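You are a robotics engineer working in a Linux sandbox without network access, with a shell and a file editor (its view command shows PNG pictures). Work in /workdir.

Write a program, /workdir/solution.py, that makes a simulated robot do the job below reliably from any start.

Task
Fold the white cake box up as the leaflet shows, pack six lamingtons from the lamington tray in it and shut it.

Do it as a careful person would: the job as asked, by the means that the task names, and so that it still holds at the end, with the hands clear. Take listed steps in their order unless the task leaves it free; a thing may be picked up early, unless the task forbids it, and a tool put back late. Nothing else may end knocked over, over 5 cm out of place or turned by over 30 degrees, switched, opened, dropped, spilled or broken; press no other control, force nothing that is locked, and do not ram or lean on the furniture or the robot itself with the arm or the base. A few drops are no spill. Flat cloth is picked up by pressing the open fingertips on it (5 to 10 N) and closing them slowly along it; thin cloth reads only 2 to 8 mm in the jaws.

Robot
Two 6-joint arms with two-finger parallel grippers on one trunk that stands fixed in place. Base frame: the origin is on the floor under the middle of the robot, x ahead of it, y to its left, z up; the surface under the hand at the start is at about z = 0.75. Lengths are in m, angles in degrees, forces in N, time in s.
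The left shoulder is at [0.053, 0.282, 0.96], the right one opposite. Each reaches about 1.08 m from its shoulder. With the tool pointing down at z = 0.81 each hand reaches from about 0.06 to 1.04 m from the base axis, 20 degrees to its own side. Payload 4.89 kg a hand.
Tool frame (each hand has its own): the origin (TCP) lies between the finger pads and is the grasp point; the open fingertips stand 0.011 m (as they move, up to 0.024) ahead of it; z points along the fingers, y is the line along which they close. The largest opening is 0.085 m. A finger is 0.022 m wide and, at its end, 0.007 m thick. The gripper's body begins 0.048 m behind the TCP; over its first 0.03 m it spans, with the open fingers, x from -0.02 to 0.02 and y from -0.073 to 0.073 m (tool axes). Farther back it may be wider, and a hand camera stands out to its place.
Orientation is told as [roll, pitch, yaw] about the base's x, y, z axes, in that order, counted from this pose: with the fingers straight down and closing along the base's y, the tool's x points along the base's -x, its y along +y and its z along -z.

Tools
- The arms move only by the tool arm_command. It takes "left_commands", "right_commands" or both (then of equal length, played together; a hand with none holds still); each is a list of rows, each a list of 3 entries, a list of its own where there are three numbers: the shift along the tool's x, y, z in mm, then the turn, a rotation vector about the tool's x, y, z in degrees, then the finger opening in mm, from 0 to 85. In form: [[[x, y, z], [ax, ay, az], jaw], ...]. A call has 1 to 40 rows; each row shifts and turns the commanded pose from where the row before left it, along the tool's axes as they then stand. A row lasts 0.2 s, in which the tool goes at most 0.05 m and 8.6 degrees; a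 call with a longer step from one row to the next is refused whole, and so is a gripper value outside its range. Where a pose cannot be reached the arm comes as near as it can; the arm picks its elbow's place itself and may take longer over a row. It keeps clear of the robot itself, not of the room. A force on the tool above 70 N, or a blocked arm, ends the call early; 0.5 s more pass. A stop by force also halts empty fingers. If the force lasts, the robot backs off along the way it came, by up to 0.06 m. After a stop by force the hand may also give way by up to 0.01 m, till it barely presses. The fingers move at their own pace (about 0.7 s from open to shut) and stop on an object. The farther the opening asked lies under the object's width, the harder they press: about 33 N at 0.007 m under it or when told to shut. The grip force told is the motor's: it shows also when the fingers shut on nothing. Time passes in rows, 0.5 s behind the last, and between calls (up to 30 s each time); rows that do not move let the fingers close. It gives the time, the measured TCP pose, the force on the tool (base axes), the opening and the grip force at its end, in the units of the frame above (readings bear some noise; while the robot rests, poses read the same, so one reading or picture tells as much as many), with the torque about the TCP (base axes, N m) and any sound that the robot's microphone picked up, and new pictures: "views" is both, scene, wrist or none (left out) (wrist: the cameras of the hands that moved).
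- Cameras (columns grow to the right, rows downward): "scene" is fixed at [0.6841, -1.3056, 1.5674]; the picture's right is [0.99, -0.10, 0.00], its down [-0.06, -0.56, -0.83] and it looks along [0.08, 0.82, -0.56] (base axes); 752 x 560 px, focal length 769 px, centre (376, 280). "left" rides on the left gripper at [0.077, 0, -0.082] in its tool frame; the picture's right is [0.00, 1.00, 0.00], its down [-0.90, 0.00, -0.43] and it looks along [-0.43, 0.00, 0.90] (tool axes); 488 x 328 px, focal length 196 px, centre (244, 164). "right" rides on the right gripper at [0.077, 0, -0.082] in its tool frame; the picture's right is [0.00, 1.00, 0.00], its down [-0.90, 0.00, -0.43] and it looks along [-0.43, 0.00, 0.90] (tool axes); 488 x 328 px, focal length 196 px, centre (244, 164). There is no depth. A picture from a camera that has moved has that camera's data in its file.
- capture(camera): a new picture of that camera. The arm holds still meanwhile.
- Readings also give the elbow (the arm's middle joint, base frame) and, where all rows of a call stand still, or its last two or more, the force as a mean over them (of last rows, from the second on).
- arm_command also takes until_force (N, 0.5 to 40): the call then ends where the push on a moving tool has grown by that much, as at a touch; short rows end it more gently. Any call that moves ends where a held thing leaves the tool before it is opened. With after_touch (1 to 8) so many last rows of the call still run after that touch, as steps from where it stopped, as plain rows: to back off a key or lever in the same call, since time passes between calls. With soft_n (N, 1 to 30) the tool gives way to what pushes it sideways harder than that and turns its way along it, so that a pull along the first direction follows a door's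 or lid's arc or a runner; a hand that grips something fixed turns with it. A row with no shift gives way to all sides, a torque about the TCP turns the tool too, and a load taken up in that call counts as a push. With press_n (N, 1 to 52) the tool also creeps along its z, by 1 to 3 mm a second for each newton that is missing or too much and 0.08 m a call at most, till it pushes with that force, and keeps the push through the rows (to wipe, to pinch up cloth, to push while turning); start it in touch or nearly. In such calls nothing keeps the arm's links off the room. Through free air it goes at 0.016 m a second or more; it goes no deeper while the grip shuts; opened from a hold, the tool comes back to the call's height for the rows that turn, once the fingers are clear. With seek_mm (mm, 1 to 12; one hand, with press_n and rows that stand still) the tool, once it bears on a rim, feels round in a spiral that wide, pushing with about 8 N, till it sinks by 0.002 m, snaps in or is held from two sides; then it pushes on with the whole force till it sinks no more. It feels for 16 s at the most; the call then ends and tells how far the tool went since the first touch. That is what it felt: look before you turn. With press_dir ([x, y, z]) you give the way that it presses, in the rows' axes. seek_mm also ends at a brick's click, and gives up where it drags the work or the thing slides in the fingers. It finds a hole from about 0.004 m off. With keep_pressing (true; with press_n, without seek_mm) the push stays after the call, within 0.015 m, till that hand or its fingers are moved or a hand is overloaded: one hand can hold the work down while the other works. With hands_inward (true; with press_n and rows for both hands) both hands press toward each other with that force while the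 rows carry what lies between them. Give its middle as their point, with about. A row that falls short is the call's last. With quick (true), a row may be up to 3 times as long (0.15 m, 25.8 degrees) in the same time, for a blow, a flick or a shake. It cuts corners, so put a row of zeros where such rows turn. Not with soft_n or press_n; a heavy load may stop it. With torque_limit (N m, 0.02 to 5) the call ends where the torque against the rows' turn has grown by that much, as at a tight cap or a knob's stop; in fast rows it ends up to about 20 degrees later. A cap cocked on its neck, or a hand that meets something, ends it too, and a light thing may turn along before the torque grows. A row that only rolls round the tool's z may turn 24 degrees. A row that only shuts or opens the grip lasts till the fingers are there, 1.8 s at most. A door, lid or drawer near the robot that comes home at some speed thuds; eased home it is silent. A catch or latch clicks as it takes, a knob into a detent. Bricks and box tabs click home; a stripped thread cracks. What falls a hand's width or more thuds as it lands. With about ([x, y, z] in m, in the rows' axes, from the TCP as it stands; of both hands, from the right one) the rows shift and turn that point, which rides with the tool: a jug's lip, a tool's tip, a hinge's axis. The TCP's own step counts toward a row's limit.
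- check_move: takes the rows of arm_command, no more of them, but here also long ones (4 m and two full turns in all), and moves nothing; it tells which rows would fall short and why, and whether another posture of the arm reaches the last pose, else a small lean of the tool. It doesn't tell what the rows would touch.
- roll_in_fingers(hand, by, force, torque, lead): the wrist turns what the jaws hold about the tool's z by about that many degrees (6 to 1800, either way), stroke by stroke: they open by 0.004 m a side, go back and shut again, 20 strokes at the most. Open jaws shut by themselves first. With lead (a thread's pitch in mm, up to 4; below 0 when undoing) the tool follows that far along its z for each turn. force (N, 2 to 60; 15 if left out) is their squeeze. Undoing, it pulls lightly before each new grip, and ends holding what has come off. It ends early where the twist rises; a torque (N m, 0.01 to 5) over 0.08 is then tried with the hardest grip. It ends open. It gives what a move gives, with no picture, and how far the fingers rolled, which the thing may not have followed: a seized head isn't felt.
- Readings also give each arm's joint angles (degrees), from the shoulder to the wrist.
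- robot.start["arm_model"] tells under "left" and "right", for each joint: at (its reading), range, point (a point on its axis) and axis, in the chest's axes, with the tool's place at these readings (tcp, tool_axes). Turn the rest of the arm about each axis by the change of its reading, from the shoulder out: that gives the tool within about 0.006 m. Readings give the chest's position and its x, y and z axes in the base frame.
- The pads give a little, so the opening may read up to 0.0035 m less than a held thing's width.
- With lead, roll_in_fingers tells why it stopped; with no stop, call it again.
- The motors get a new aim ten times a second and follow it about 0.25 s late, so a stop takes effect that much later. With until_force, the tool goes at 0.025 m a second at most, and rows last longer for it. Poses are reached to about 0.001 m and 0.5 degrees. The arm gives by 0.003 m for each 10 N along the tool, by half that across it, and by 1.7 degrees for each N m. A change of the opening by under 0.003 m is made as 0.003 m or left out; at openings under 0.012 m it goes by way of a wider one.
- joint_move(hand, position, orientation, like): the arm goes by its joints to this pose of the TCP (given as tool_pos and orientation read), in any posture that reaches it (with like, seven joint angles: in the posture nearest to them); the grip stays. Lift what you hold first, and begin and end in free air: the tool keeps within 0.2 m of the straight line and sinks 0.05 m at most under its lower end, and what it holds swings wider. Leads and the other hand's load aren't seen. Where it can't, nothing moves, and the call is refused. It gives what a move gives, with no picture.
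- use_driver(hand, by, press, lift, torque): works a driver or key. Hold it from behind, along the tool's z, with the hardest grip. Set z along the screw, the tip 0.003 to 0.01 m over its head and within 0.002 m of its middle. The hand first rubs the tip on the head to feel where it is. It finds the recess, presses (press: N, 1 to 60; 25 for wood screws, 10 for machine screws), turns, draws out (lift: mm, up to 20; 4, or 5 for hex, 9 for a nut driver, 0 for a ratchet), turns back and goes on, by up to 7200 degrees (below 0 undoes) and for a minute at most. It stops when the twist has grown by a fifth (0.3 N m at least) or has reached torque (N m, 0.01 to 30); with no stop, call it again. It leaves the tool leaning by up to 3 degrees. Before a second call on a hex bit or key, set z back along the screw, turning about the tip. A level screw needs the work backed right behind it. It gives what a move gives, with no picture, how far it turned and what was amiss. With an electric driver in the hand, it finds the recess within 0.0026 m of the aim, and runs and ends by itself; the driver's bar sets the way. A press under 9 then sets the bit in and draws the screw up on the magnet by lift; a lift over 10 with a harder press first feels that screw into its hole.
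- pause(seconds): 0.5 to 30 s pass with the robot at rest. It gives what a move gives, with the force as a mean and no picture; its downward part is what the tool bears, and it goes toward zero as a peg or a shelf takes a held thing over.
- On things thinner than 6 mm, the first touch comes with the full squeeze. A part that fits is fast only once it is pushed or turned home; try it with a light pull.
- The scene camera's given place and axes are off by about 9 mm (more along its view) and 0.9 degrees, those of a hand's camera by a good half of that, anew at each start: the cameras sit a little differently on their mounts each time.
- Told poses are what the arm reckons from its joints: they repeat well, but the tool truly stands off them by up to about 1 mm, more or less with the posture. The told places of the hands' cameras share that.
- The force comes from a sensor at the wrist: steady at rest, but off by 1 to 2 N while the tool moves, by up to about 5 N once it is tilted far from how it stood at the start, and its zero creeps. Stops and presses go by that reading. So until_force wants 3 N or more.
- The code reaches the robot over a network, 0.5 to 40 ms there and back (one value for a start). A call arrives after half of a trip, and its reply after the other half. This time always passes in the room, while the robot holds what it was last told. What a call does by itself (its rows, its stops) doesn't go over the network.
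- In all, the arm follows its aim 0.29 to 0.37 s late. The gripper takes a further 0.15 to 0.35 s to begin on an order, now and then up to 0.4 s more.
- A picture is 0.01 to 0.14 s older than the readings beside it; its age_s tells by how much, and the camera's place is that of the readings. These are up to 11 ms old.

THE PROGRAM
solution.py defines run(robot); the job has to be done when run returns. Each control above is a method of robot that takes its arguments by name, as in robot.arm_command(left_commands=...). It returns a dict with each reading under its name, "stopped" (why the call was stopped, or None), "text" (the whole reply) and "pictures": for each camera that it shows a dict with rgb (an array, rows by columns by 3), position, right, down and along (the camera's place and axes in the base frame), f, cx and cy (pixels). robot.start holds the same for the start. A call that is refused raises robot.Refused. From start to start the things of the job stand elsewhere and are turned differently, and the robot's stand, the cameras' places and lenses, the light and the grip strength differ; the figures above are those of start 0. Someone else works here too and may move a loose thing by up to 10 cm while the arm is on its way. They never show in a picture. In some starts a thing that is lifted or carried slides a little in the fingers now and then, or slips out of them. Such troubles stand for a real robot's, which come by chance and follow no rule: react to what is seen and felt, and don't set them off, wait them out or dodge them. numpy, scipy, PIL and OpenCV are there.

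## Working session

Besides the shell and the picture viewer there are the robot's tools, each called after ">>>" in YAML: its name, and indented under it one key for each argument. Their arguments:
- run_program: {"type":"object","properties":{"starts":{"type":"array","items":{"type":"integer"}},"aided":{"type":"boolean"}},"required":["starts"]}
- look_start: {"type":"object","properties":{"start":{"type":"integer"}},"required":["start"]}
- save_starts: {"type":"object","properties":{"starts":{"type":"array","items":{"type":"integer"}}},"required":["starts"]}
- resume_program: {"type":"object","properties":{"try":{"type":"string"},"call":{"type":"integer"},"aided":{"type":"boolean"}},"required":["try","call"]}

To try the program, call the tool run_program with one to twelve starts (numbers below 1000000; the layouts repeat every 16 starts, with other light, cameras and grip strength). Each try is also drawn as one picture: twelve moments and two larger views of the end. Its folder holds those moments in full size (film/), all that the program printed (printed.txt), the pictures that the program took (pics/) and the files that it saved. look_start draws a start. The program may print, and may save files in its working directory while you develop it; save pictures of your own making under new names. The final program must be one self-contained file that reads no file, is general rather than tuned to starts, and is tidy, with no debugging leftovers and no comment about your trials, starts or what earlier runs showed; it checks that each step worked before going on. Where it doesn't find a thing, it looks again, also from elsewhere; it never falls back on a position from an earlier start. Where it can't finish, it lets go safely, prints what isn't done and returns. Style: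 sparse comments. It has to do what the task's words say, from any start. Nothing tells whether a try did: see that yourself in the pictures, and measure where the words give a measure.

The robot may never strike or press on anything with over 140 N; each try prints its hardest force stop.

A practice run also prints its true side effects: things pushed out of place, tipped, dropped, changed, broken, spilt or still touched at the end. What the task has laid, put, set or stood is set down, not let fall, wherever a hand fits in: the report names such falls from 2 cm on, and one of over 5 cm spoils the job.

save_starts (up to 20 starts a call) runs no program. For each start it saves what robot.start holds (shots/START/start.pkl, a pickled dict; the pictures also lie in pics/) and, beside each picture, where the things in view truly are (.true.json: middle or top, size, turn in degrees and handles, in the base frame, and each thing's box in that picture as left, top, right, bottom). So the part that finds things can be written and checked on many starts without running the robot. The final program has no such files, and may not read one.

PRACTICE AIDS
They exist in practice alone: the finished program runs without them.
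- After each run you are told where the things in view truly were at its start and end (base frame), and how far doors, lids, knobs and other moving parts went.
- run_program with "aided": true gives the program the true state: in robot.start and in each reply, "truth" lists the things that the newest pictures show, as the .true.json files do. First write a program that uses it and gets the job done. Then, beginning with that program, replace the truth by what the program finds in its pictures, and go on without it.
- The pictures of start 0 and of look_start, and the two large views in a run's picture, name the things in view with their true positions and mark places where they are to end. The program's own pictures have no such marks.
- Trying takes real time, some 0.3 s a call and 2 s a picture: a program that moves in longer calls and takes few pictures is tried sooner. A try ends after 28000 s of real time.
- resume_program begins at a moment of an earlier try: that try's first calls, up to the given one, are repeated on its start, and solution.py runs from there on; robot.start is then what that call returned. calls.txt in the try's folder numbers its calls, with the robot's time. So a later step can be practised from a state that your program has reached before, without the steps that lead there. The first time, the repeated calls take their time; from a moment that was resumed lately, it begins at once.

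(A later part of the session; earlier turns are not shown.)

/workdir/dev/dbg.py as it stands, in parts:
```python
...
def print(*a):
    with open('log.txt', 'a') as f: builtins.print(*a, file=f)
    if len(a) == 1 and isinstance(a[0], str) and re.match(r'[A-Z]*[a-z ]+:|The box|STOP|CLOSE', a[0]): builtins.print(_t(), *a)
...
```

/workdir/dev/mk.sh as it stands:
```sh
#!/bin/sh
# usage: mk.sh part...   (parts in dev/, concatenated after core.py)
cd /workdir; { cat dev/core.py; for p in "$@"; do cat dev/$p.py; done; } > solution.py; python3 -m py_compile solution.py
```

```bash
cd /workdir && sed -n 296,332p dev/job.py; cat dev/dbg.py; dev/mk.sh model job dbg; wc solution.py
```

```text
                a.wait(dwell)
                a.move('right', [self.ear_pose(end, side, t) for t in sweep(angle, 0.55 * angle - 12, 20)])
                self.expect({key: angle - 68.0, ('side', side): 72.0})
        self.confirm('right', -15, ears, least, 'an ear')

    def fold_back_ears(self):
        self.fold_ears(-1, 155, 3, 82, 45, 35)

    def fold_front_ears(self):
        self.fold_ears(1, 152, 1, 76, 160, 15)

    def raise_front(self):
        a = self.arms
        self.hold('right', -45, attitude(90, 35, 180), 35, 130, folds=['front'])
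        if self.angle('front') <= 25:
            tool = Pusher(self.box, Crease(74, 0, 0, 113), 0, 90)
            lean = self.prise('left', tool, 90)
            way = [tool.pose(tool.crease.push_point(t), 1, lean, -4) for t in sweep(90, 32, 12)]
            a.move('left', way + [(way[-1][0] + self.box.R @ [20, 0, 30],) + way[-1][1:]])
            self.expect({'front': 38.0})
            self.sight.springy.add('front')
        self.confirm('left', 130, ['front'], 25, 'the front wall')

    def pinch_side(self, side, u=-10.0):
        """Stand a side upright between the right hand's pads, which then hold the box."""
        a, R = self.arms, attitude(180, 20, 180)
        pose = lambda inner, jaw, z: self.box.pose([u, side * (inner + jaw / 2), z], R, jaw)
        back = lambda p: (p[0] - self.box.R @ X * 110,) + p[1:]
        via = [back(a.aim['right']), back(pose(86, 44, 85))] if side > 0 else self.over('right', pose(86, 44, 75), 75)
        a.move('right', via + [pose(86, 44, 75)])
        a.resync('right')
        check(a.move('right', [pose(86, 44, 9)], step=5.0, until_force=8), 'something is in the way of the side')
        a.move('right', [pose(91, 38, 9), pose(93, 30, 9), pose(94, 22, 9), pose(94, 14, 9), pose(96.5, 0, 9), pose(96.5, 0, 9)])
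        check(1.2 < a.opening('right') < 6, 'the side was missed')
        self.expect({('side', side): 90.0})

    def straddle(self, roll, radius, jaw=None):

import pickle, builtins
def print(*a):
    with open('log.txt', 'a') as f: builtins.print(*a, file=f)
    if len(a) == 1 and isinstance(a[0], str) and re.match(r'[A-Z]*[a-z ]+:|The box|STOP|CLOSE', a[0]): builtins.print(_t(), *a)
np.set_printoptions(suppress=True, precision=1, linewidth=200)
_N = {'front wall': 'front', 'wall top': 'ridge', 'inner wall': 'inner', 'back wall': 'back', 'lid': 'lid', 'lid flap': 'flap'}
for _n, _s in (('left', -1), ('right', 1)):
    _N[_n + ' side'] = ('side', _s); _N[_n + ' lid wing'] = ('wing', _s); _N[_n + ' front ear'] = ('ear', _s, 1); _N[_n + ' back ear'] = ('ear', _s, -1)
D = dict(n=0, truth=[], job=None, step='')
_short = lambda k: k if isinstance(k, str) else k[0][0] + ''.join('-+'[i > 0] for i in k[1:])
def _t(): return f"{D['job'].arms.last['time_s']:.0f}s"
KNOWN = {'time_s', 'chest position', 'chest axes'} | {h + k for h in HANDS for k in ('_tool_pos', '_orientation', '_contact_force', '_torque', '_opening', '_gripper_force', '_joint angles', '_elbow', '_mean force', '_still pressing with')}
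class Spy:
    def __init__(self, robot): self._r = robot
    def __getattr__(self, k): return getattr(self._r, k)
    def arm_command(self, **k):
        r = self._r.arm_command(**k)
        if r['stopped'] and 'as much as was asked' not in r['stopped'] and 'left the tool' not in r['stopped']: print('STOP', r['stopped'][:200])
        for l in r['text'].split('\n'):
            if l.split(':')[0] not in KNOWN and not any(w in l for w in ('stops so far', 'stopped in row', 'as much as was asked', 'joints allow')): print(f"  {r['time_s']:.0f}s TXT", l[:130])
        return r
    def capture(self, camera):
        r = self._r.capture(camera=camera); a = D['job'].arms
        D['truth'] = r.get('truth', []); D['n'] += 1
        pickle.dump(dict(tag=D['step'], hand=camera, pic=r['pictures'][camera], tools={h: a.measured(h) + (a.opening(h),) for h in HANDS}, truth=D['truth'], time=a.last['time_s'],
                         box=D['job'].sight.box, tray=D['job'].sight.tray, mounts=D['job'].sight.mounts, springy=D['job'].sight.springy), open(f"look_{D['n']:03d}.pkl", 'wb'))
        return r
_init = Job.__init__
def init(self, robot):
    D['job'] = self; _init(self, Spy(robot))
Job.__init__ = init
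_fit = Sight.fit
def sfit(self, *a, **k):
    r = _fit(self, *a, **k); D.setdefault('fits', []).append(r); return r
Sight.fit = sfit
_find = Sight.find_box
def find(self, hand, view, folds=(), guesses=()):
    D['fits'] = []
    ok = _find(self, hand, view, folds, guesses); s = self.box
    share = [f.share for f in D['fits'] if f.state is s] or [max(f.share for f in D['fits'])]
    pickle.dump(dict(folds=folds, guesses=guesses), open(f"find_{D['n']:03d}.pkl", 'wb'))
    o = f"{_t()} #{D['n']} {hand[0]} {'box' if ok else 'LOST'} {s['x']:.0f} {s['y']:.0f} {s['yaw'] % 360:.1f} sh{share[0]:.2f}"
    T = {_N.get(t['name'][15:]): t['now'] for t in D['truth'] if 'now' in t}
    for t in D['truth']:
        if t['name'] == 'white cake box': o += f" err{np.array([s['x'] - t['centre'][0] * 1000, s['y'] - t['centre'][1] * 1000, wrap(s['yaw'] - t['yaw'] + 90)])}"
    for k in sorted(set(folds) | self.springy | {k for g in guesses[:1] for k in g}, key=str):
        o += f" {_short(k)}={s.get(k, 0):.0f}" + (f"/{T[k]:.0f}" if k in T else '')
    print(o)
    return ok
Sight.find_box = find
_tray = Sight.find_tray
def tray(self, hand, view):
    ok = _tray(self, hand, view); s = self.tray
    if D['step'] != 'pack' or not ok: print(f"{_t()} #{D['n']} {'tray' if ok else 'TRAYLOST'} {s['x']:.0f} {s['y']:.0f} {s['yaw'] % 180:.1f} sh{D['fits'][-1].share:.2f}", *[(t['centre'], t['yaw']) for t in D['truth'] if t['name'] == 'lamington tray'])
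    return ok
Sight.find_tray = tray
_cal = Sight.calibrate
def cal(self, hand, views):
    _cal(self, hand, views); print('mount', hand, self.mounts[hand])
Sight.calibrate = cal
_attempt = attempt
def attempt(job, step):
    D['step'] = step.__name__; print('==', D['step'])
    return _attempt(job, step)
def _after(name, show):
    f = getattr(Job, name)
    def g(self, *a, **k):
        r = f(self, *a, **k); print(' ', _t(), name, show(self, r, *a)); return r
    setattr(Job, name, g)
def _hand(self, h): a = self.arms; return f"{self.box.into(a.tip(h))} F{self.box.R.T @ a.force(h)} j{a.opening(h):.1f}"
_after('feel_table', lambda s, r, *a: f'{r[0]:.1f}')
_after('squeeze_front', lambda s, r: _hand(s, 'left'))
_after('pick', lambda s, r, g, jaw: f"#{D['n']} {g.origin} {g.yaw:.0f} j{jaw:.0f} -> " + (f"{r.origin - g.origin} {r.yaw - g.yaw:.0f} grip {s.arms.last['left_gripper_force']} j{s.arms.opening('left'):.1f}" if r else 'NONE'))
_after('set_down', lambda s, r, spot: f"{r} z{s.arms.tip('left')[2] - 70 - spot.origin[2]:.1f}")
def _spheres(p, R, jaw):
    S = []
    for sg in (-1, 1):
        S += [(0, sg * (jaw / 2 + 4), 12, 11), (0, sg * (jaw / 2 + 8), -8, 12), (0, sg * (jaw * .35 + 22), -28, 16), (0, sg * (44 + jaw * .12), -55, 20)]
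    S += [(0, 0, -68, 22), (0, 0, -110, 42), (0, 0, -150, 42), (0, 0, -200, 45), (0, 0, -250, 55), (77, 0, -95, 26), (50, 0, -120, 20)]
    S = np.array(S, float)
    return p + S[:, :3] @ R.T, S[:, 3]
def _gap(A, B):
    (p, r), (q, s) = _spheres(*A), _spheres(*B)
    return (np.linalg.norm(p[:, None] - q[None], axis=2) - r[:, None] - s[None]).min()
_go = Arms.go
def go(self, step=45.0, turn=8.4, **k):
    P = {h: self.steps(h, k[h], step, turn) if k.get(h) else [self.aim[h]] for h in HANDS}
    g = min(_gap(P['left'][min(i, len(P['left']) - 1)], P['right'][min(i, len(P['right']) - 1)]) for i in range(max(map(len, P.values()))))
    if g < 12: print(f'CLOSE {g:.0f} at {_t()}')
    ok = _go(self, step, turn, **k)
    for h in HANDS:
        F = np.linalg.norm(self.force(h))
        if k.get(h) and 'press_n' not in k and (F > 16 or D['step'] == 'shut' and F > 5): print(f'  {_t()} force {h[0]}', _hand(D['job'], h))
    return ok
Arms.go = go
 1278  8151 63865 solution.py
```

>>> run_program:
  starts: [30,13,14,15]
  aided: true

```text
start 30: the program ran to its end; ended at 782 s after 393 calls; force stops 0; side effects: lamington0 broken; lamington4 broken; picture: runs/058_start30/film.png
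truly, at the start (base frame, m): white cake box middle [0.845, -0.093, 0.751], turned 159.0 degrees; lamington middle [0.838, 0.22, 0.769], turned -150.0 degrees; white cake box inside top [0.845, -0.094, 0.753], turned 159.0 degrees; lamington middle [0.776, 0.358, 0.769], turned -153.0 degrees; lamington middle [0.738, 0.258, 0.769], turned -152.0 degrees; lamington middle [0.769, 0.189, 0.769], turned -159.0 degrees; lamington middle [0.707, 0.327, 0.769], turned -161.0 degrees; lamington middle [0.807, 0.289, 0.769], turned -158.0 degrees; white cake box right back ear middle [0.694, -0.142, 0.751], turned to 0.0 degrees (shut 90.0, open 0.0); white cake box right side middle [0.729, -0.049, 0.751], turned to 0.0 degrees (shut 90.0, open 0.0); white cake box right lid wing middle [0.668, -0.241, 0.751], turned to 0.0 degrees (shut 90.0, open 0.0); white cake box right front ear middle [0.765, 0.045, 0.751], turned to -0.0 degrees (shut 90.0, open 0.0); white cake box back wall middle [0.809, -0.188, 0.751], turned to -0.0 degrees (shut 90.0, open 0.0); lamington tray middle [0.772, 0.273, 0.756], turned -156.0 degrees; white cake box lid middle [0.775, -0.278, 0.751], turned to 0.0 degrees (shut 90.0, open 0.0); white cake box front wall middle [0.881, 0.002, 0.751], turned to -0.0 degrees (shut 90.0, open 0.0)
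truly, at the end (base frame, m): white cake box middle [0.709, -0.085, 0.751], turned -180.0 degrees; lamington middle [0.766, -0.116, 0.768], turned -179.0 degrees; white cake box inside top [0.709, -0.086, 0.753], turned -180.0 degrees; lamington middle [0.71, -0.116, 0.768], turned -180.0 degrees; lamington middle [0.652, -0.114, 0.768], turned 90.0 degrees; lamington middle [0.764, -0.065, 0.768], turned 180.0 degrees; lamington middle [0.709, -0.064, 0.768], turned -179.0 degrees; lamington middle [0.651, -0.067, 0.768], turned -180.0 degrees; lamington tray middle [0.772, 0.273, 0.756], turned -156.0 degrees; white cake box wall top middle [0.708, -0.014, 0.807], turned to 86.4 degrees (shut 90.0, open 0.0); white cake box front wall middle [0.708, -0.01, 0.779], turned to 89.5 degrees (shut 90.0, open 0.0); white cake box inner wall middle [0.708, -0.017, 0.78], turned to 92.9 degrees (shut 90.0, open 0.0); white cake box lid flap middle [0.708, -0.021, 0.783], turned to 89.9 degrees (shut 90.0, open 0.0); white cake box right lid wing middle [0.619, -0.087, 0.785], turned to 97.5 degrees (shut 90.0, open 0.0); white cake box right back ear middle [0.642, -0.156, 0.779], turned to 89.6 degrees (shut 90.0, open 0.0); white cake box lid middle [0.709, -0.09, 0.806], turned to 90.3 degrees (shut 90.0, open 0.0)
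truly, parts that move: white cake box right back ear turns from 90 (shut) to 0 (open) degrees: 0 at the start, -2.3 to 154.6 on the way, 89.6 at the end; white cake box right side turns from 90 (shut) to 0 (open) degrees: 0 at the start, -0.1 to 135.6 on the way, 89.8 at the end; white cake box right lid wing turns from 90 (shut) to 0 (open) degrees: 0 at the start, 0 to 166.5 on the way, 97.5 at the end; white cake box right front ear turns from 90 (shut) to 0 (open) degrees: -0 at the start, -2.3 to 151.9 on the way, 89.6 at the end; white cake box back wall turns from 90 (shut) to 0 (open) degrees: -0 at the start, -0.1 to 90.4 on the way, 90.3 at the end; white cake box lid turns from 90 (shut) to 0 (open) degrees: 0 at the start, -1 to 90.3 on the way, 90.3 at the end; white cake box front wall turns from 90 (shut) to 0 (open) degrees: -0 at the start, -0.8 to 90.5 on the way, 89.5 at the end; white cake box lid flap turns from 90 (shut) to 0 (open) degrees: 0 at the start, 0 to 111.7 on the way, 89.9 at the end
157s CLOSE -18 at 157s
160s CLOSE 2 at 160s
203s CLOSE 4 at 203s
782s The box is folded, packed and shut.

start 13: the program ran to its end; ended at 768 s after 381 calls; force stops 0; side effects: none; picture: runs/058_start13/film.png
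truly, at the start (base frame, m): white cake box middle [0.707, -0.164, 0.751], turned -173.0 degrees; lamington middle [0.832, 0.226, 0.769], turned 67.0 degrees; white cake box inside top [0.708, -0.165, 0.753], turned -173.0 degrees; lamington middle [0.687, 0.274, 0.769], turned 69.0 degrees; lamington middle [0.76, 0.25, 0.769], turned 76.0 degrees; lamington middle [0.663, 0.202, 0.769], turned 78.0 degrees; lamington middle [0.808, 0.154, 0.769], turned 75.0 degrees; lamington middle [0.735, 0.178, 0.769], turned 70.0 degrees; white cake box right side middle [0.584, -0.178, 0.751], turned to 0.0 degrees (shut 90.0, open 0.0); white cake box right front ear middle [0.573, -0.079, 0.751], turned to -0.0 degrees (shut 90.0, open 0.0); white cake box right back ear middle [0.596, -0.277, 0.751], turned to 0.0 degrees (shut 90.0, open 0.0); lamington tray middle [0.748, 0.214, 0.756], turned 72.0 degrees; white cake box front wall middle [0.696, -0.063, 0.751], turned to -0.0 degrees (shut 90.0, open 0.0); white cake box back wall middle [0.719, -0.265, 0.751], turned to -0.0 degrees (shut 90.0, open 0.0); white cake box right lid wing middle [0.619, -0.377, 0.751], turned to 0.0 degrees (shut 90.0, open 0.0); white cake box wall top middle [0.692, -0.032, 0.751], turned to -0.0 degrees (shut 90.0, open 0.0)
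truly, at the end (base frame, m): white cake box middle [0.708, -0.085, 0.751], turned -180.0 degrees; lamington middle [0.765, -0.114, 0.768], turned 91.0 degrees; white cake box inside top [0.708, -0.086, 0.753], turned -180.0 degrees; lamington middle [0.709, -0.115, 0.768], turned 1.0 degrees; lamington middle [0.65, -0.115, 0.768], turned 90.0 degrees; lamington middle [0.764, -0.064, 0.768], turned 0.0 degrees; lamington middle [0.708, -0.064, 0.768], turned 91.0 degrees; lamington middle [0.649, -0.065, 0.768], turned 0.0 degrees; lamington tray middle [0.748, 0.214, 0.756], turned 72.0 degrees; white cake box wall top middle [0.708, -0.014, 0.807], turned to 86.4 degrees (shut 90.0, open 0.0); white cake box front wall middle [0.708, -0.01, 0.779], turned to 89.5 degrees (shut 90.0, open 0.0); white cake box inner wall middle [0.708, -0.018, 0.78], turned to 92.9 degrees (shut 90.0, open 0.0); white cake box lid flap middle [0.708, -0.021, 0.784], turned to 89.9 degrees (shut 90.0, open 0.0); white cake box right lid wing middle [0.618, -0.087, 0.786], turned to 94.4 degrees (shut 90.0, open 0.0); white cake box right back ear middle [0.641, -0.156, 0.779], turned to 89.6 degrees (shut 90.0, open 0.0); white cake box lid middle [0.708, -0.09, 0.807], turned to 90.2 degrees (shut 90.0, open 0.0)
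truly, parts that move: white cake box right side turns from 90 (shut) to 0 (open) degrees: 0 at the start, 0 to 134.2 on the way, 89.4 at the end; white cake box right front ear turns from 90 (shut) to 0 (open) degrees: -0 at the start, -0.2 to 150.6 on the way, 89.6 at the end; white cake box right back ear turns from 90 (shut) to 0 (open) degrees: 0 at the start, -0.1 to 153.6 on the way, 89.6 at the end; white cake box front wall turns from 90 (shut) to 0 (open) degrees: -0 at the start, -0.8 to 90.5 on the way, 89.5 at the end; white cake box back wall turns from 90 (shut) to 0 (open) degrees: -0 at the start, -0.1 to 90.4 on the way, 90.1 at the end; white cake box right lid wing turns from 90 (shut) to 0 (open) degrees: 0 at the start, 0 to 161.4 on the way, 94.4 at the end; white cake box wall top turns from 90 (shut) to 0 (open) degrees: -0 at the start, -0 to 97.1 on the way, 86.4 at the end; white cake box lid flap turns from 90 (shut) to 0 (open) degrees: 0 at the start, 0 to 112.8 on the way, 89.9 at the end
133s CLOSE -18 at 133s
136s CLOSE 1 at 136s
178s CLOSE 3 at 178s
502s raising the back wall: the back wall did not stay folded
768s The box is folded, packed and shut.

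start 14: the program ran to its end; ended at 773 s after 389 calls; force stops 0; side effects: none; picture: runs/058_start14/film.png
truly, at the start (base frame, m): white cake box middle [0.845, -0.093, 0.751], turned 159.0 degrees; lamington middle [0.838, 0.22, 0.769], turned -150.0 degrees; white cake box inside top [0.845, -0.094, 0.753], turned 159.0 degrees; lamington middle [0.776, 0.358, 0.769], turned -153.0 degrees; lamington middle [0.738, 0.258, 0.769], turned -152.0 degrees; lamington middle [0.769, 0.189, 0.769], turned -159.0 degrees; lamington middle [0.707, 0.327, 0.769], turned -161.0 degrees; lamington middle [0.807, 0.289, 0.769], turned -158.0 degrees; white cake box right back ear middle [0.694, -0.142, 0.751], turned to 0.0 degrees (shut 90.0, open 0.0); white cake box right lid wing middle [0.668, -0.241, 0.751], turned to 0.0 degrees (shut 90.0, open 0.0); white cake box right side middle [0.729, -0.049, 0.751], turned to 0.0 degrees (shut 90.0, open 0.0); white cake box back wall middle [0.809, -0.188, 0.751], turned to -0.0 degrees (shut 90.0, open 0.0); white cake box right front ear middle [0.765, 0.045, 0.751], turned to -0.0 degrees (shut 90.0, open 0.0); white cake box lid middle [0.775, -0.278, 0.751], turned to 0.0 degrees (shut 90.0, open 0.0); lamington tray middle [0.772, 0.273, 0.756], turned -156.0 degrees; white cake box lid flap middle [0.742, -0.364, 0.751], turned to 0.0 degrees (shut 90.0, open 0.0)
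truly, at the end (base frame, m): white cake box middle [0.708, -0.083, 0.751], turned -180.0 degrees; lamington middle [0.766, -0.114, 0.768], turned -179.0 degrees; white cake box inside top [0.708, -0.084, 0.753], turned -180.0 degrees; lamington middle [0.71, -0.115, 0.768], turned -179.0 degrees; lamington middle [0.652, -0.116, 0.768], turned -180.0 degrees; lamington middle [0.764, -0.065, 0.768], turned -180.0 degrees; lamington middle [0.708, -0.066, 0.768], turned -179.0 degrees; lamington middle [0.65, -0.064, 0.768], turned -180.0 degrees; lamington tray middle [0.772, 0.273, 0.756], turned -156.0 degrees; white cake box wall top middle [0.708, -0.012, 0.807], turned to 86.3 degrees (shut 90.0, open 0.0); white cake box front wall middle [0.708, -0.008, 0.779], turned to 89.5 degrees (shut 90.0, open 0.0); white cake box inner wall middle [0.708, -0.015, 0.78], turned to 93.0 degrees (shut 90.0, open 0.0); white cake box lid flap middle [0.708, -0.019, 0.783], turned to 89.5 degrees (shut 90.0, open 0.0); white cake box right lid wing middle [0.619, -0.085, 0.785], turned to 97.6 degrees (shut 90.0, open 0.0); white cake box lid middle [0.708, -0.088, 0.806], turned to 90.7 degrees (shut 90.0, open 0.0); white cake box right side middle [0.612, -0.083, 0.779], turned to 89.6 degrees (shut 90.0, open 0.0)
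truly, parts that move: white cake box right back ear turns from 90 (shut) to 0 (open) degrees: 0 at the start, -3.8 to 152.7 on the way, 86.8 at the end; white cake box right lid wing turns from 90 (shut) to 0 (open) degrees: 0 at the start, 0 to 166.7 on the way, 97.6 at the end; white cake box right side turns from 90 (shut) to 0 (open) degrees: 0 at the start, 0 to 136.5 on the way, 89.6 at the end; white cake box back wall turns from 90 (shut) to 0 (open) degrees: -0 at the start, -0.2 to 90.4 on the way, 90.1 at the end; white cake box right front ear turns from 90 (shut) to 0 (open) degrees: -0 at the start, -3.9 to 153 on the way, 89.6 at the end; white cake box lid turns from 90 (shut) to 0 (open) degrees: 0 at the start, -1.1 to 90.7 on the way, 90.7 at the end; white cake box lid flap turns from 90 (shut) to 0 (open) degrees: 0 at the start, 0 to 113.6 on the way, 89.5 at the end; white cake box left lid wing turns from 90 (shut) to 0 (open) degrees: 0 at the start, 0 to 160.7 on the way, 93.9 at the end
172s CLOSE -19 at 172s
175s CLOSE 5 at 175s
218s CLOSE 3 at 218s
773s The box is folded, packed and shut.

start 15: the program ran to its end; ended at 760 s after 378 calls; force stops 0; side effects: none; picture: runs/058_start15/film.png
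truly, at the start (base frame, m): white cake box middle [0.81, -0.177, 0.751], turned -166.0 degrees; lamington middle [0.674, 0.285, 0.769], turned 42.0 degrees; white cake box inside top [0.811, -0.178, 0.753], turned -166.0 degrees; lamington middle [0.719, 0.223, 0.769], turned 34.0 degrees; lamington middle [0.763, 0.161, 0.769], turned 39.0 degrees; lamington middle [0.78, 0.267, 0.769], turned 40.0 degrees; lamington middle [0.825, 0.206, 0.769], turned 31.0 degrees; lamington middle [0.736, 0.329, 0.769], turned 33.0 degrees; white cake box right front ear middle [0.666, -0.109, 0.751], turned to -0.0 degrees (shut 90.0, open 0.0); white cake box right side middle [0.69, -0.206, 0.751], turned to 0.0 degrees (shut 90.0, open 0.0); lamington tray middle [0.75, 0.245, 0.756], turned 36.0 degrees; white cake box wall top middle [0.779, -0.048, 0.751], turned to -0.0 degrees (shut 90.0, open 0.0); white cake box front wall middle [0.786, -0.078, 0.751], turned to -0.0 degrees (shut 90.0, open 0.0); white cake box inner wall middle [0.772, -0.018, 0.751], turned to -0.0 degrees (shut 90.0, open 0.0); white cake box right back ear middle [0.714, -0.303, 0.751], turned to 0.0 degrees (shut 90.0, open 0.0); white cake box back wall middle [0.834, -0.276, 0.751], turned to -0.0 degrees (shut 90.0, open 0.0)
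truly, at the end (base frame, m): white cake box middle [0.71, -0.083, 0.751], turned -180.0 degrees; lamington middle [0.768, -0.114, 0.768], turned 0.0 degrees; white cake box inside top [0.71, -0.085, 0.753], turned -180.0 degrees; lamington middle [0.71, -0.114, 0.768], turned 0.0 degrees; lamington middle [0.653, -0.115, 0.768], turned 0.0 degrees; lamington middle [0.766, -0.065, 0.768], turned 0.0 degrees; lamington middle [0.71, -0.064, 0.768], turned 1.0 degrees; lamington middle [0.652, -0.065, 0.768], turned 0.0 degrees; lamington tray middle [0.75, 0.245, 0.756], turned 36.0 degrees; white cake box wall top middle [0.71, -0.012, 0.807], turned to 85.6 degrees (shut 90.0, open 0.0); white cake box front wall middle [0.71, -0.009, 0.779], turned to 89.5 degrees (shut 90.0, open 0.0); white cake box inner wall middle [0.71, -0.016, 0.78], turned to 93.6 degrees (shut 90.0, open 0.0); white cake box lid flap middle [0.71, -0.02, 0.784], turned to 90.2 degrees (shut 90.0, open 0.0); white cake box right lid wing middle [0.619, -0.085, 0.786], turned to 94.4 degrees (shut 90.0, open 0.0); white cake box right side middle [0.613, -0.084, 0.779], turned to 89.6 degrees (shut 90.0, open 0.0); white cake box lid middle [0.71, -0.088, 0.807], turned to 89.9 degrees (shut 90.0, open 0.0)
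truly, parts that move: white cake box right front ear turns from 90 (shut) to 0 (open) degrees: -0 at the start, -0 to 152.7 on the way, 89.6 at the end; white cake box right side turns from 90 (shut) to 0 (open) degrees: 0 at the start, 0 to 134.1 on the way, 89.6 at the end; white cake box wall top turns from 90 (shut) to 0 (open) degrees: -0 at the start, -0 to 97.5 on the way, 85.6 at the end; white cake box front wall turns from 90 (shut) to 0 (open) degrees: -0 at the start, -0.8 to 90.5 on the way, 89.5 at the end; white cake box inner wall turns from 90 (shut) to 0 (open) degrees: -0 at the start, -0 to 109 on the way, 93.6 at the end; white cake box right back ear turns from 90 (shut) to 0 (open) degrees: 0 at the start, 0 to 153 on the way, 87.2 at the end; white cake box back wall turns from 90 (shut) to 0 (open) degrees: -0 at the start, -0.2 to 90.4 on the way, 90 at the end; white cake box right lid wing turns from 90 (shut) to 0 (open) degrees: 0 at the start, 0 to 161.6 on the way, 94.4 at the end
164s CLOSE -18 at 164s
168s CLOSE 4 at 168s
211s CLOSE 4 at 211s
760s The box is folded, packed and shut.
```

```bash
cd /workdir && sed -n '/== pack/,$p' runs/058_start30/log.txt; echo; sed -n '/== fold_back_ears/,/== raise_front/p' runs/058_start30/log.txt; echo; sed -n '/== raise_back/,/== pack/p' runs/058_start13/log.txt; cat runs/058_start30/printed.txt | tail
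```

```text
== pack
538s #41 l box 708 -87 90.0 sh0.89 err[-0.5  0.4  0. ] back=26 lid=-1
  554s pick #45 [767.1 188.7 754. ] 110 j60 -> NONE
556s #46 l box 708 -87 90.0 sh0.90 err[-0.5  0.4  0. ] back=27 lid=-1
  568s pick #48 [737.9 258.4 754. ] 115 j60 -> [0. 0. 0.] 6 grip 1.7 j36.7
572s #49 r box 709 -86 90.1 sh0.80 err[0.5 1.  0.1] back=25/26 lid=0
  579s set_down True z15.9
580s #50 l box 709 -87 90.0 sh0.88 err[-0.5  0.3  0. ] back=26 lid=-1
  593s pick #52 [806.2 289.1 754. ] 115 j60 -> [0. 0. 0.] -6 grip 2.5 j35.5
598s #53 r box 709 -86 90.1 sh0.78 err[0.5 1.1 0.1] back=25/26 lid=1
  604s set_down True z14.5
607s #54 l box 708 -87 90.1 sh0.88 err[-0.6  0.4  0.1] back=26 lid=-1
  618s pick #56 [784.3 212.7 754. ] 205 j60 -> [1.5 1.5 0. ] -3 grip 2.6 j36.0
622s #57 r box 708 -86 90.4 sh0.79 err[-0.6  0.7  0.4] back=25/26 lid=1
  628s set_down True z15.4
630s #58 l box 708 -87 90.1 sh0.83 err[-1.2  0.   0.1] back=26 lid=-1
  644s pick #60 [837.  219.3 754. ] 115 j60 -> [1.5 0.  0. ] 6 grip 1.0 j36.5
647s #61 r box 709 -86 90.2 sh0.81 err[-0.5  0.5  0.2] back=25 lid=1
  653s set_down True z15.8
655s #62 l box 708 -87 90.0 sh0.85 err[-1.3  0.4  0. ] back=26 lid=-1
  667s pick #64 [707.4 326.6 754. ] 110 j60 -> [-1.5  1.5  0. ] 0 grip 3.0 j36.0
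672s #65 r box 708 -86 90.3 sh0.72 err[-0.7  0.7  0.3] back=25 lid=1
  678s set_down True z15.8
679s #66 l box 708 -86 90.0 sh0.89 err[-0.9  0.5  0. ] back=26 lid=-2
  694s pick #68 [775.6 356.9 754. ] 110 j60 -> [0.  1.5 0. ] 9 grip 0.7 j36.7
698s #69 r box 708 -86 90.4 sh0.76 err[-1.1  0.7  0.4] back=25 lid=1
  704s set_down True z16.0
706s #70 l box 708 -87 90.1 sh0.88 err[-0.3  0.3  0.1] back=27 lid=-2
== shut
712s #71 r box 710 -84 90.2 sh0.69 err[2.  3.  0.2] back=26 flap=59 lid=1
715s #72 r box 709 -87 90.0 sh0.69 err[1.3 0.4 0. ] back=24/26 lid=4/-1
720s #73 r box 709 -87 90.0 sh0.66 err[ 1.2  0.2 -0. ] back=24 lid=4
  750s force l [68.6 -0.3 65.5] F[ 4.8 -0.9 -2. ] j20.0
  752s force r [-4.5  0.1 76.7] F[-1.5  0.9  5. ] j20.5
762s #74 r box 710 -82 90.5 sh0.74 err[1.2 2.8 0.5] back=87 flap=90/91 lid=92/89
773s #75 r box 710 -83 90.4 sh0.78 err[1.3 2.4 0.4] back=88 flap=59/90 lid=93/90
== return_tray
The box is folded, packed and shut.

== fold_back_ears
157s #19 r box 718 -195 89.0 sh0.80 err[-0.4  0.8  0. ] s-=80/79 s+=79/80
CLOSE -18 at 157s
CLOSE 2 at 160s
165s #20 r box 718 -196 88.9 sh0.88 err[-0.1  0.1 -0.1] s-=80/79 s+=79/80
201s #21 r box 718 -195 89.0 sh0.91 err[-1.2  0.6  0. ] e--=88 e+-=91/88 s-=72/70 s+=71/70
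CLOSE 4 at 203s
== fold_front_ears
210s #22 r box 718 -195 89.1 sh0.82 err[-0.1  0.9  0.1] s-=71/70 s+=70/70
217s #23 r box 718 -195 89.0 sh0.81 err[-0.3  0.7  0. ] s-=71 s+=71/70
248s #24 r box 718 -195 89.1 sh0.86 err[-0.2  0.6  0.1] e-+=82/82 e++=83/82 s-=72 s+=71/70
== raise_front

== raise_back
466s #37 r box 710 -85 90.0 sh0.71 err[-0.1  0.1 -0. ]
472s #38 r box 710 -85 89.9 sh0.70 err[ 0.1  0.2 -0.1]
495s #39 r box 711 -85 89.9 sh0.74 err[ 0.7 -0.3 -0.1] back=9 lid=1
497s #40 r box 709 -85 90.5 sh0.82 err[-0.7 -0.3  0.5] back=10 lid=-1
raising the back wall: the back wall did not stay folded
== raise_back
505s #41 r box 709 -86 90.5 sh0.76 err[-1.1 -0.   0.5] back=10/11 lid=-1/-2
511s #42 r box 709 -86 90.5 sh0.77 err[-1.1  0.1  0.5] back=10 lid=-1
535s #43 r box 710 -86 90.6 sh0.80 err[-1.4  0.4  0.6] back=26 lid=3
== pack
157s CLOSE -18 at 157s
160s CLOSE 2 at 160s
203s CLOSE 4 at 203s
782s The box is folded, packed and shut.
```

View /workdir/runs/058_start30/film.png

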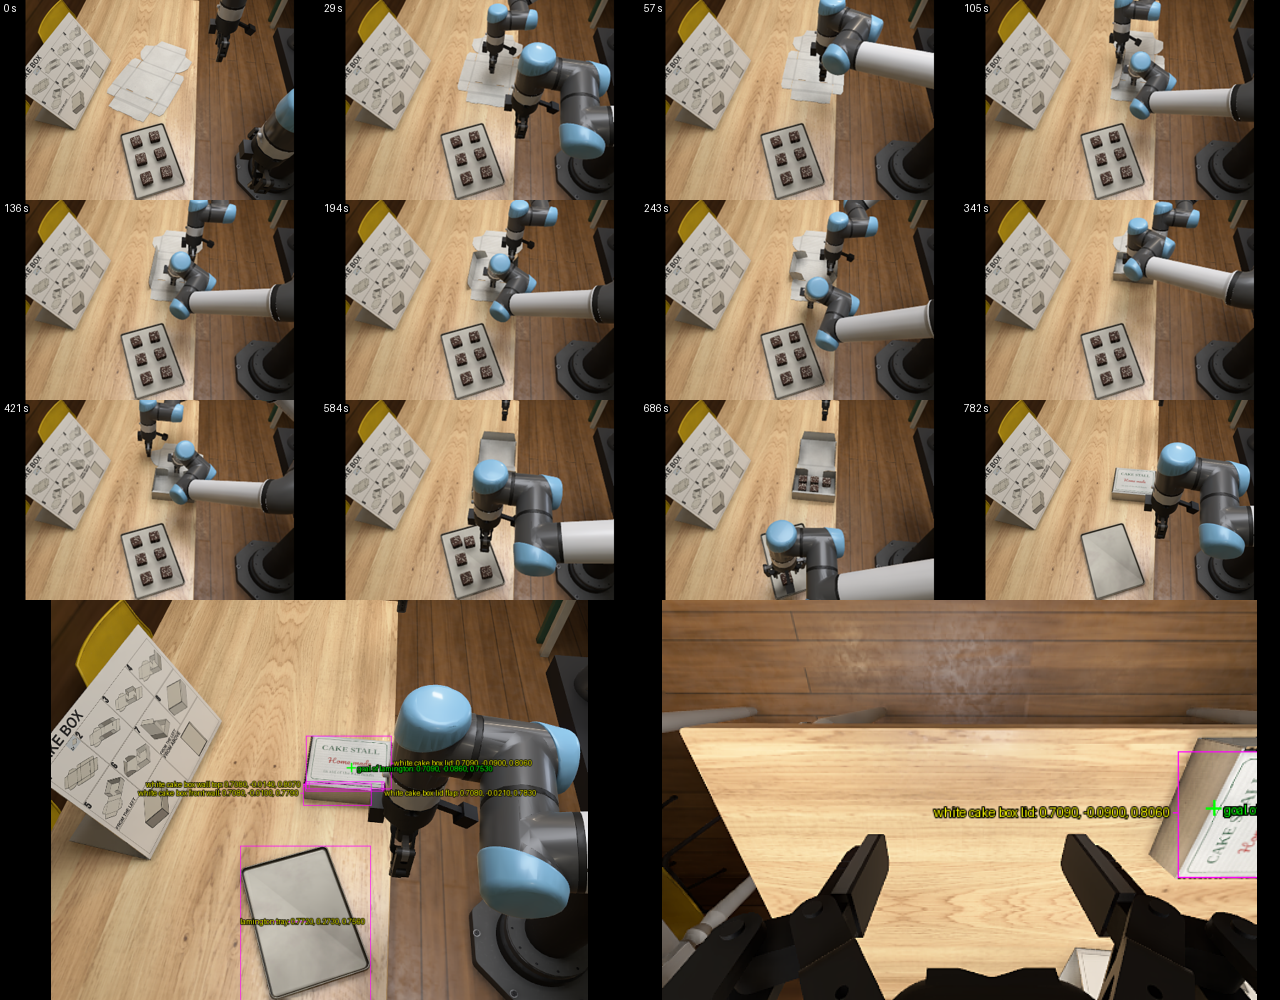

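```bash
cd /workdir
awk '$0 ~ /6[3-9][0-9]\.[0-9]|70[0-9]\.[0-9]/' runs/058_start30/calls.txt | cut -c1-230 | head -80; grep -h "pick #" runs/05[4-8]*/log.txt | grep -o "grip [0-9.]*" | sort | uniq -c; ls dev
```

```text
311 630.1 s arm_command
312 630.1 s capture
313 633.6 s arm_command
314 633.6 s capture
315 636.3 s arm_command
316 636.4 s capture
317 637.2 s arm_command
318 639.5 s arm_command
319 641.7 s arm_command
320 642.5 s arm_command
321 643.5 s pause
322 646.8 s arm_command
323 646.8 s capture
324 650.4 s arm_command
325 651.8 s arm_command
326 653.2 s arm_command
327 654.9 s arm_command
328 654.9 s capture
329 658.3 s arm_command
330 658.3 s capture
331 661.3 s arm_command
332 661.3 s capture
333 662.1 s arm_command
334 664.4 s arm_command
335 666.4 s arm_command
336 667.4 s pause
337 671.5 s arm_command
338 671.5 s capture
339 675.1 s arm_command
340 676.5 s arm_command
341 677.9 s arm_command
342 679.4 s arm_command
343 679.4 s capture
344 682.8 s arm_command
345 682.8 s capture
346 685.8 s arm_command
347 685.8 s capture
348 686.8 s arm_command
349 689.1 s arm_command
350 690.9 s arm_command
351 691.7 s arm_command
352 692.7 s pause
353 693.7 s pause
354 698.0 s arm_command
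355 698.0 s capture
356 701.6 s arm_command
357 703.0 s arm_command
358 704.5 s arm_command
359 706.1 s arm_command
360 706.1 s capture
361 709.3 s arm_command
      1 grip 0.6
      2 grip 0.7
      2 grip 0.8
      1 grip 1.0
      1 grip 1.2
      3 grip 1.3
      2 grip 1.4
      5 grip 1.5
      1 grip 1.6
      3 grip 1.7
     11 grip 1.8
      9 grip 1.9
      8 grip 2.0
      6 grip 2.1
      8 grip 2.2
      6 grip 2.3
      4 grip 2.4
     12 grip 2.5
      4 grip 2.6
      5 grip 2.7
      3 grip 2.8
      3 grip 2.9
      1 grip 3.0
      1 grip 3.4
_state.py
aided.py
core.py
core_aided.py
core_old.py
dbg.py
dbg_aided.py
e1.py
e2.py
e3.py
e4.py
errs.py
job.py
job_050.py
job_aided.py
keep_raise.py
keep_shut.py
lay.py
lib0.py
looks.py
mk.sh
mkres.py
model.py
model_050.py
mont.py
mounts.pkl
o.png
ortho.py
reg.py
sol_043.py
t1.py
t10.py
t2.py
t3.py
t4.py
t5.py
t6.py
t7.py
t8.py
t9.py
vh.py
vt.py
x1.py
x2.py
x3.py
x4.py
x5.py
x6.py
x7.py
x8.py
xg.py
```

```bash
cd /workdir && cat > solution.py <<'E'
def run(robot):
    r = robot.start
    print(r['stopped'], r['left_opening'], r['left_gripper_force'])
    print([l for l in r['text'].split('\n') if not l.startswith(('left_', 'right_', 'chest'))])
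    for k in range(4):
        r = robot.pause(seconds=0.5)
        print(r['left_opening'], r['left_gripper_force'])
E
for d in runs/05[4-8]*; do python3 - $d <<'E'
import sys,re
d=sys.argv[1]
try: log=open(d+'/log.txt').read()
except: sys.exit()
calls=[l.split() for l in open(d+'/calls.txt') if l[0].isdigit()]
T=[float(c[1]) for c in calls]
out=[]
for m in re.finditer(r'(\d+)s pick #.*grip ([\d.]+) j([\d.]+)',log):
    t=int(m[1]); i=max(k for k in range(len(T)) if T[k]<t+0.6 and calls[k][3]=='pause')
    j=i
    while calls[j][3]!='capture': j-=1
    out.append(f"{m[2]}/{m[3]}:{sum(c[3]=='arm_command' for c in calls[j:i])}")
print(d,' '.join(out))
E
done
```

```text
runs/054_start0 2.6/36.9:4 2.2/36.9:4 2.4/36.9:4 2.5/36.9:4 1.2/36.5:4 1.3/36.9:4
runs/054_start10 2.5/37.3:3 2.0/37.0:3 2.1/37.3:3 1.8/37.0:3 2.2/37.3:3 2.3/37.0:3
runs/054_start11 2.3/36.8:3 2.0/36.8:4 1.6/36.8:3 1.9/36.8:3 1.8/36.4:4 1.9/37.2:3
runs/054_start3 1.9/37.2:3 2.0/36.9:3 2.0/37.2:3 2.2/36.9:3 1.9/37.2:3 2.5/36.9:3
runs/054_start6 2.4/36.7:3 2.5/36.7:4 1.7/36.7:4 1.3/36.5:4 1.4/36.7:4 1.3/36.7:4
runs/054_start8 2.9/37.2:3 2.5/37.2:3 2.7/36.7:3 2.8/37.2:3 2.9/37.2:3 2.5/37.2:3
runs/055_start3 
runs/056_start3 
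runs/057_start17 2.4/36.3:3 2.2/36.8:3 0.7/37.3:4 2.7/36.8:3 2.5/36.1:3 3.4/36.1:3
runs/057_start18 2.6/37.1:3 2.7/37.1:3 2.6/37.4:3 2.3/37.4:3 2.3/37.1:3 2.7/37.1:3
runs/057_start21 2.1/36.7:3 1.5/37.2:3 1.8/36.7:3 1.8/37.2:3 1.8/36.7:3 1.5/37.2:3
runs/057_start25 2.8/36.0:3 1.8/36.7:3 0.6/37.1:4 2.3/36.7:3 0.8/36.7:4 2.8/36.7:3
runs/057_start28 2.1/37.1:3 2.2/37.8:3 2.5/37.1:3 2.9/37.1:3 2.4/37.1:3 2.2/37.1:3
runs/057_start29 1.8/36.8:3 1.5/36.8:3 1.5/36.8:3 1.5/36.8:3 1.7/36.8:3 1.4/36.8:3
runs/057_start30 
runs/057_start31 1.8/37.2:3 2.5/36.7:3 2.5/37.2:3 1.9/36.7:3 2.3/37.2:3 2.2/36.7:3
runs/058_start13 2.0/36.9:3 2.0/36.4:4 2.1/36.9:3 1.9/36.9:4 2.0/36.9:4 1.8/36.9:4
runs/058_start14 2.7/37.2:3 2.2/37.2:3 1.8/37.2:3 1.9/37.2:3 2.5/36.9:3 2.1/37.2:3
runs/058_start15 2.1/36.7:3 2.0/36.7:3 1.9/36.7:3 0.8/36.4:5 1.8/36.7:3 1.9/36.7:3
runs/058_start30 1.7/36.7:3 2.5/35.5:3 2.6/36.0:3 1.0/36.5:4 3.0/36.0:3 0.7/36.7:4
```

>>> resume_program:
  try: "058_start30"
  call: 319
  aided: true

```text
start 30: the simulator could not run this start; take another
```

```bash
cd /workdir && cat solution.py | head -12; ls runs | tail -5; for r in 057_start25 058_start15; do echo $r; grep "pick #" runs/$r/log.txt; done; awk '$2>600 && $2<660' runs/058_start15/calls.txt | tr '\n' ';'
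```

```text
def run(robot):
    r = robot.start
    print(r['stopped'], r['left_opening'], r['left_gripper_force'])
    print([l for l in r['text'].split('\n') if not l.startswith(('left_', 'right_', 'chest'))])
    for k in range(4):
        r = robot.pause(seconds=0.5)
        print(r['left_opening'], r['left_gripper_force'])
057_start31
058_start13
058_start14
058_start15
058_start30
057_start25
  576s pick #44 [884.5  94.3 754. ] 80 j60 -> [3.  1.5 0. ] -3 grip 2.8 j36.0
  600s pick #48 [810.2 106.4 754. ] 85 j60 -> [1.5 0.  0. ] 0 grip 1.8 j36.7
  625s pick #52 [737.1 118.1 754. ] 75 j60 -> [0. 0. 0.] 0 grip 0.6 j37.1
  649s pick #56 [896.4 169.3 754. ] 85 j60 -> [3.  1.5 0. ] 0 grip 2.3 j36.7
  674s pick #60 [821.6 181.3 754. ] 80 j60 -> [1.5 0.  0. ] -6 grip 0.8 j36.7
  698s pick #64 [748.  191.8 754. ] 85 j60 -> [1.5 3.  0. ] 0 grip 2.8 j36.7
058_start15
  554s pick #44 [763.6 161.9 754. ] 130 j60 -> [ 0.  -1.5  0. ] 0 grip 2.1 j36.7
  577s pick #48 [823.7 205.5 754. ] 125 j60 -> [ 1.5 -1.5  0. ] -3 grip 2.0 j36.7
  600s pick #52 [718.7 222.2 754. ] 125 j60 -> [0. 0. 0.] -3 grip 1.9 j36.7
  627s pick #56 [780.5 266.5 754. ] 130 j60 -> [-1.5  0.   0. ] 3 grip 0.8 j36.4
  650s pick #60 [674.5 285.4 754. ] 135 j60 -> [ 0.  -1.5  0. ] -3 grip 1.8 j36.7
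  673s pick #64 [736.6 327.1 754. ] 125 j60 -> [0.  1.5 0. ] -3 grip 1.9 j36.7
291 600.3 s pause;292 603.9 s arm_command;293 603.9 s capture;294 607.5 s arm_command;295 608.9 s arm_command;296 610.3 s arm_command;297 611.9 s arm_command;298 611.9 s capture;299 615.3 s arm_command;300 615.4 s capture;301 617.7 s arm_command;302 617.7 s capture;303 618.5 s arm_command;304 620.7 s arm_command;305 623.6 s arm_command;306 624.1 s arm_command;307 625.8 s arm_command;308 626.8 s pause;309 630.4 s arm_command;310 630.4 s capture;311 634.0 s arm_command;312 635.2 s arm_command;313 636.6 s arm_command;314 638.2 s arm_command;315 638.2 s capture;316 641.6 s arm_command;317 641.6 s capture;318 644.0 s arm_command;319 644.0 s capture;320 644.8 s arm_command;321 647.0 s arm_command;322 648.6 s arm_command;323 649.7 s pause;324 653.3 s arm_command;325 653.3 s capture;326 656.9 s arm_command;327 658.3 s arm_command;328 659.7 s arm_command;
```

>>> resume_program:
  try: "058_start30"
  call: 319

```text
start 30: the program ran to its end; ended at 646 s after 4 calls; force stops 0; side effects: lamington4 broken; lamington4 is still touched; picture: runs/060_start30/film.png
truly, at the start (base frame, m): white cake box middle [0.845, -0.093, 0.751], turned 159.0 degrees; lamington middle [0.838, 0.22, 0.769], turned -150.0 degrees; white cake box inside top [0.845, -0.094, 0.753], turned 159.0 degrees; lamington middle [0.776, 0.358, 0.769], turned -153.0 degrees; lamington middle [0.738, 0.258, 0.769], turned -152.0 degrees; lamington middle [0.769, 0.189, 0.769], turned -159.0 degrees; lamington middle [0.707, 0.327, 0.769], turned -161.0 degrees; lamington middle [0.807, 0.289, 0.769], turned -158.0 degrees; white cake box right back ear middle [0.694, -0.142, 0.751], turned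 to 0.0 degrees (shut 90.0, open 0.0); white cake box right side middle [0.729, -0.049, 0.751], turned to 0.0 degrees (shut 90.0, open 0.0); white cake box right lid wing middle [0.668, -0.241, 0.751], turned to 0.0 degrees (shut 90.0, open 0.0); white cake box right front ear middle [0.765, 0.045, 0.751], turned to -0.0 degrees (shut 90.0, open 0.0); white cake box back wall middle [0.809, -0.188, 0.751], turned to -0.0 degrees (shut 90.0, open 0.0); lamington tray middle [0.772, 0.273, 0.756], turned -156.0 degrees; white cake box lid middle [0.775, -0.278, 0.751], turned to 0.0 degrees (shut 90.0, open 0.0); white cake box front wall middle [0.881, 0.002, 0.751], turned to -0.0 degrees (shut 90.0, open 0.0)
truly, at the end (base frame, m): white cake box middle [0.709, -0.087, 0.751], turned -180.0 degrees; lamington middle [0.766, -0.117, 0.768], turned -179.0 degrees; white cake box inside top [0.709, -0.088, 0.753], turned -180.0 degrees; lamington middle [0.71, -0.117, 0.768], turned -180.0 degrees; lamington middle [0.652, -0.116, 0.768], turned 90.0 degrees; lamington middle [0.776, 0.358, 0.769], turned -153.0 degrees; lamington middle [0.707, 0.327, 0.769], turned -161.0 degrees; lamington middle [0.838, 0.22, 0.769], turned -149.0 degrees; lamington tray middle [0.772, 0.273, 0.756], turned -156.0 degrees; white cake box lid flap middle [0.71, -0.337, 0.858], turned to 59.3 degrees (shut 90.0, open 0.0); white cake box right lid wing middle [0.62, -0.267, 0.826], turned to 97.5 degrees (shut 90.0, open 0.0); white cake box lid middle [0.709, -0.273, 0.806], turned to -1.0 degrees (shut 90.0, open 0.0); white cake box left lid wing middle [0.8, -0.266, 0.826], turned to 94.8 degrees (shut 90.0, open 0.0); white cake box front wall middle [0.708, -0.012, 0.779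], turned to 89.5 degrees (shut 90.0, open 0.0); white cake box wall top middle [0.708, -0.016, 0.807], turned to 86.4 degrees (shut 90.0, open 0.0); white cake box inner wall middle [0.708, -0.02, 0.78], turned to 92.9 degrees (shut 90.0, open 0.0)
truly, parts that move: white cake box right back ear turns from 90 (shut) to 0 (open) degrees: 0 at the start, -2.3 to 154.6 on the way, 88 at the end; white cake box right side turns from 90 (shut) to 0 (open) degrees: 0 at the start, -0.1 to 135.6 on the way, 89.9 at the end; white cake box right lid wing turns from 90 (shut) to 0 (open) degrees: 0 at the start, 0 to 166.5 on the way, 97.5 at the end; white cake box right front ear turns from 90 (shut) to 0 (open) degrees: -0 at the start, -2.3 to 151.9 on the way, 89.6 at the end; white cake box back wall turns from 90 (shut) to 0 (open) degrees: -0 at the start, -0.1 to 26.4 on the way, 26.4 at the end; white cake box lid turns from 90 (shut) to 0 (open) degrees: 0 at the start, -1 to 14.1 on the way, -1 at the end; white cake box front wall turns from 90 (shut) to 0 (open) degrees: -0 at the start, -0.8 to 90.5 on the way, 89.5 at the end; white cake box lid flap turns from 90 (shut) to 0 (open) degrees: 0 at the start, 0 to 111.7 on the way, 59.3 at the end
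stopped in row 3 (left hand): the held thing left the tool; the commanded pose is now the measured one 0.0365 0.1
['time_s: 641.7', "left joints allow a turn about the tool's z of: [120.0, -230.0]", 'stopped in row 3 (left hand): the held thing left the tool; the commanded pose is now the measured one']
0.0367 0.8
0.0365 1.1
0.0365 1.4
0.0365 0.8
```

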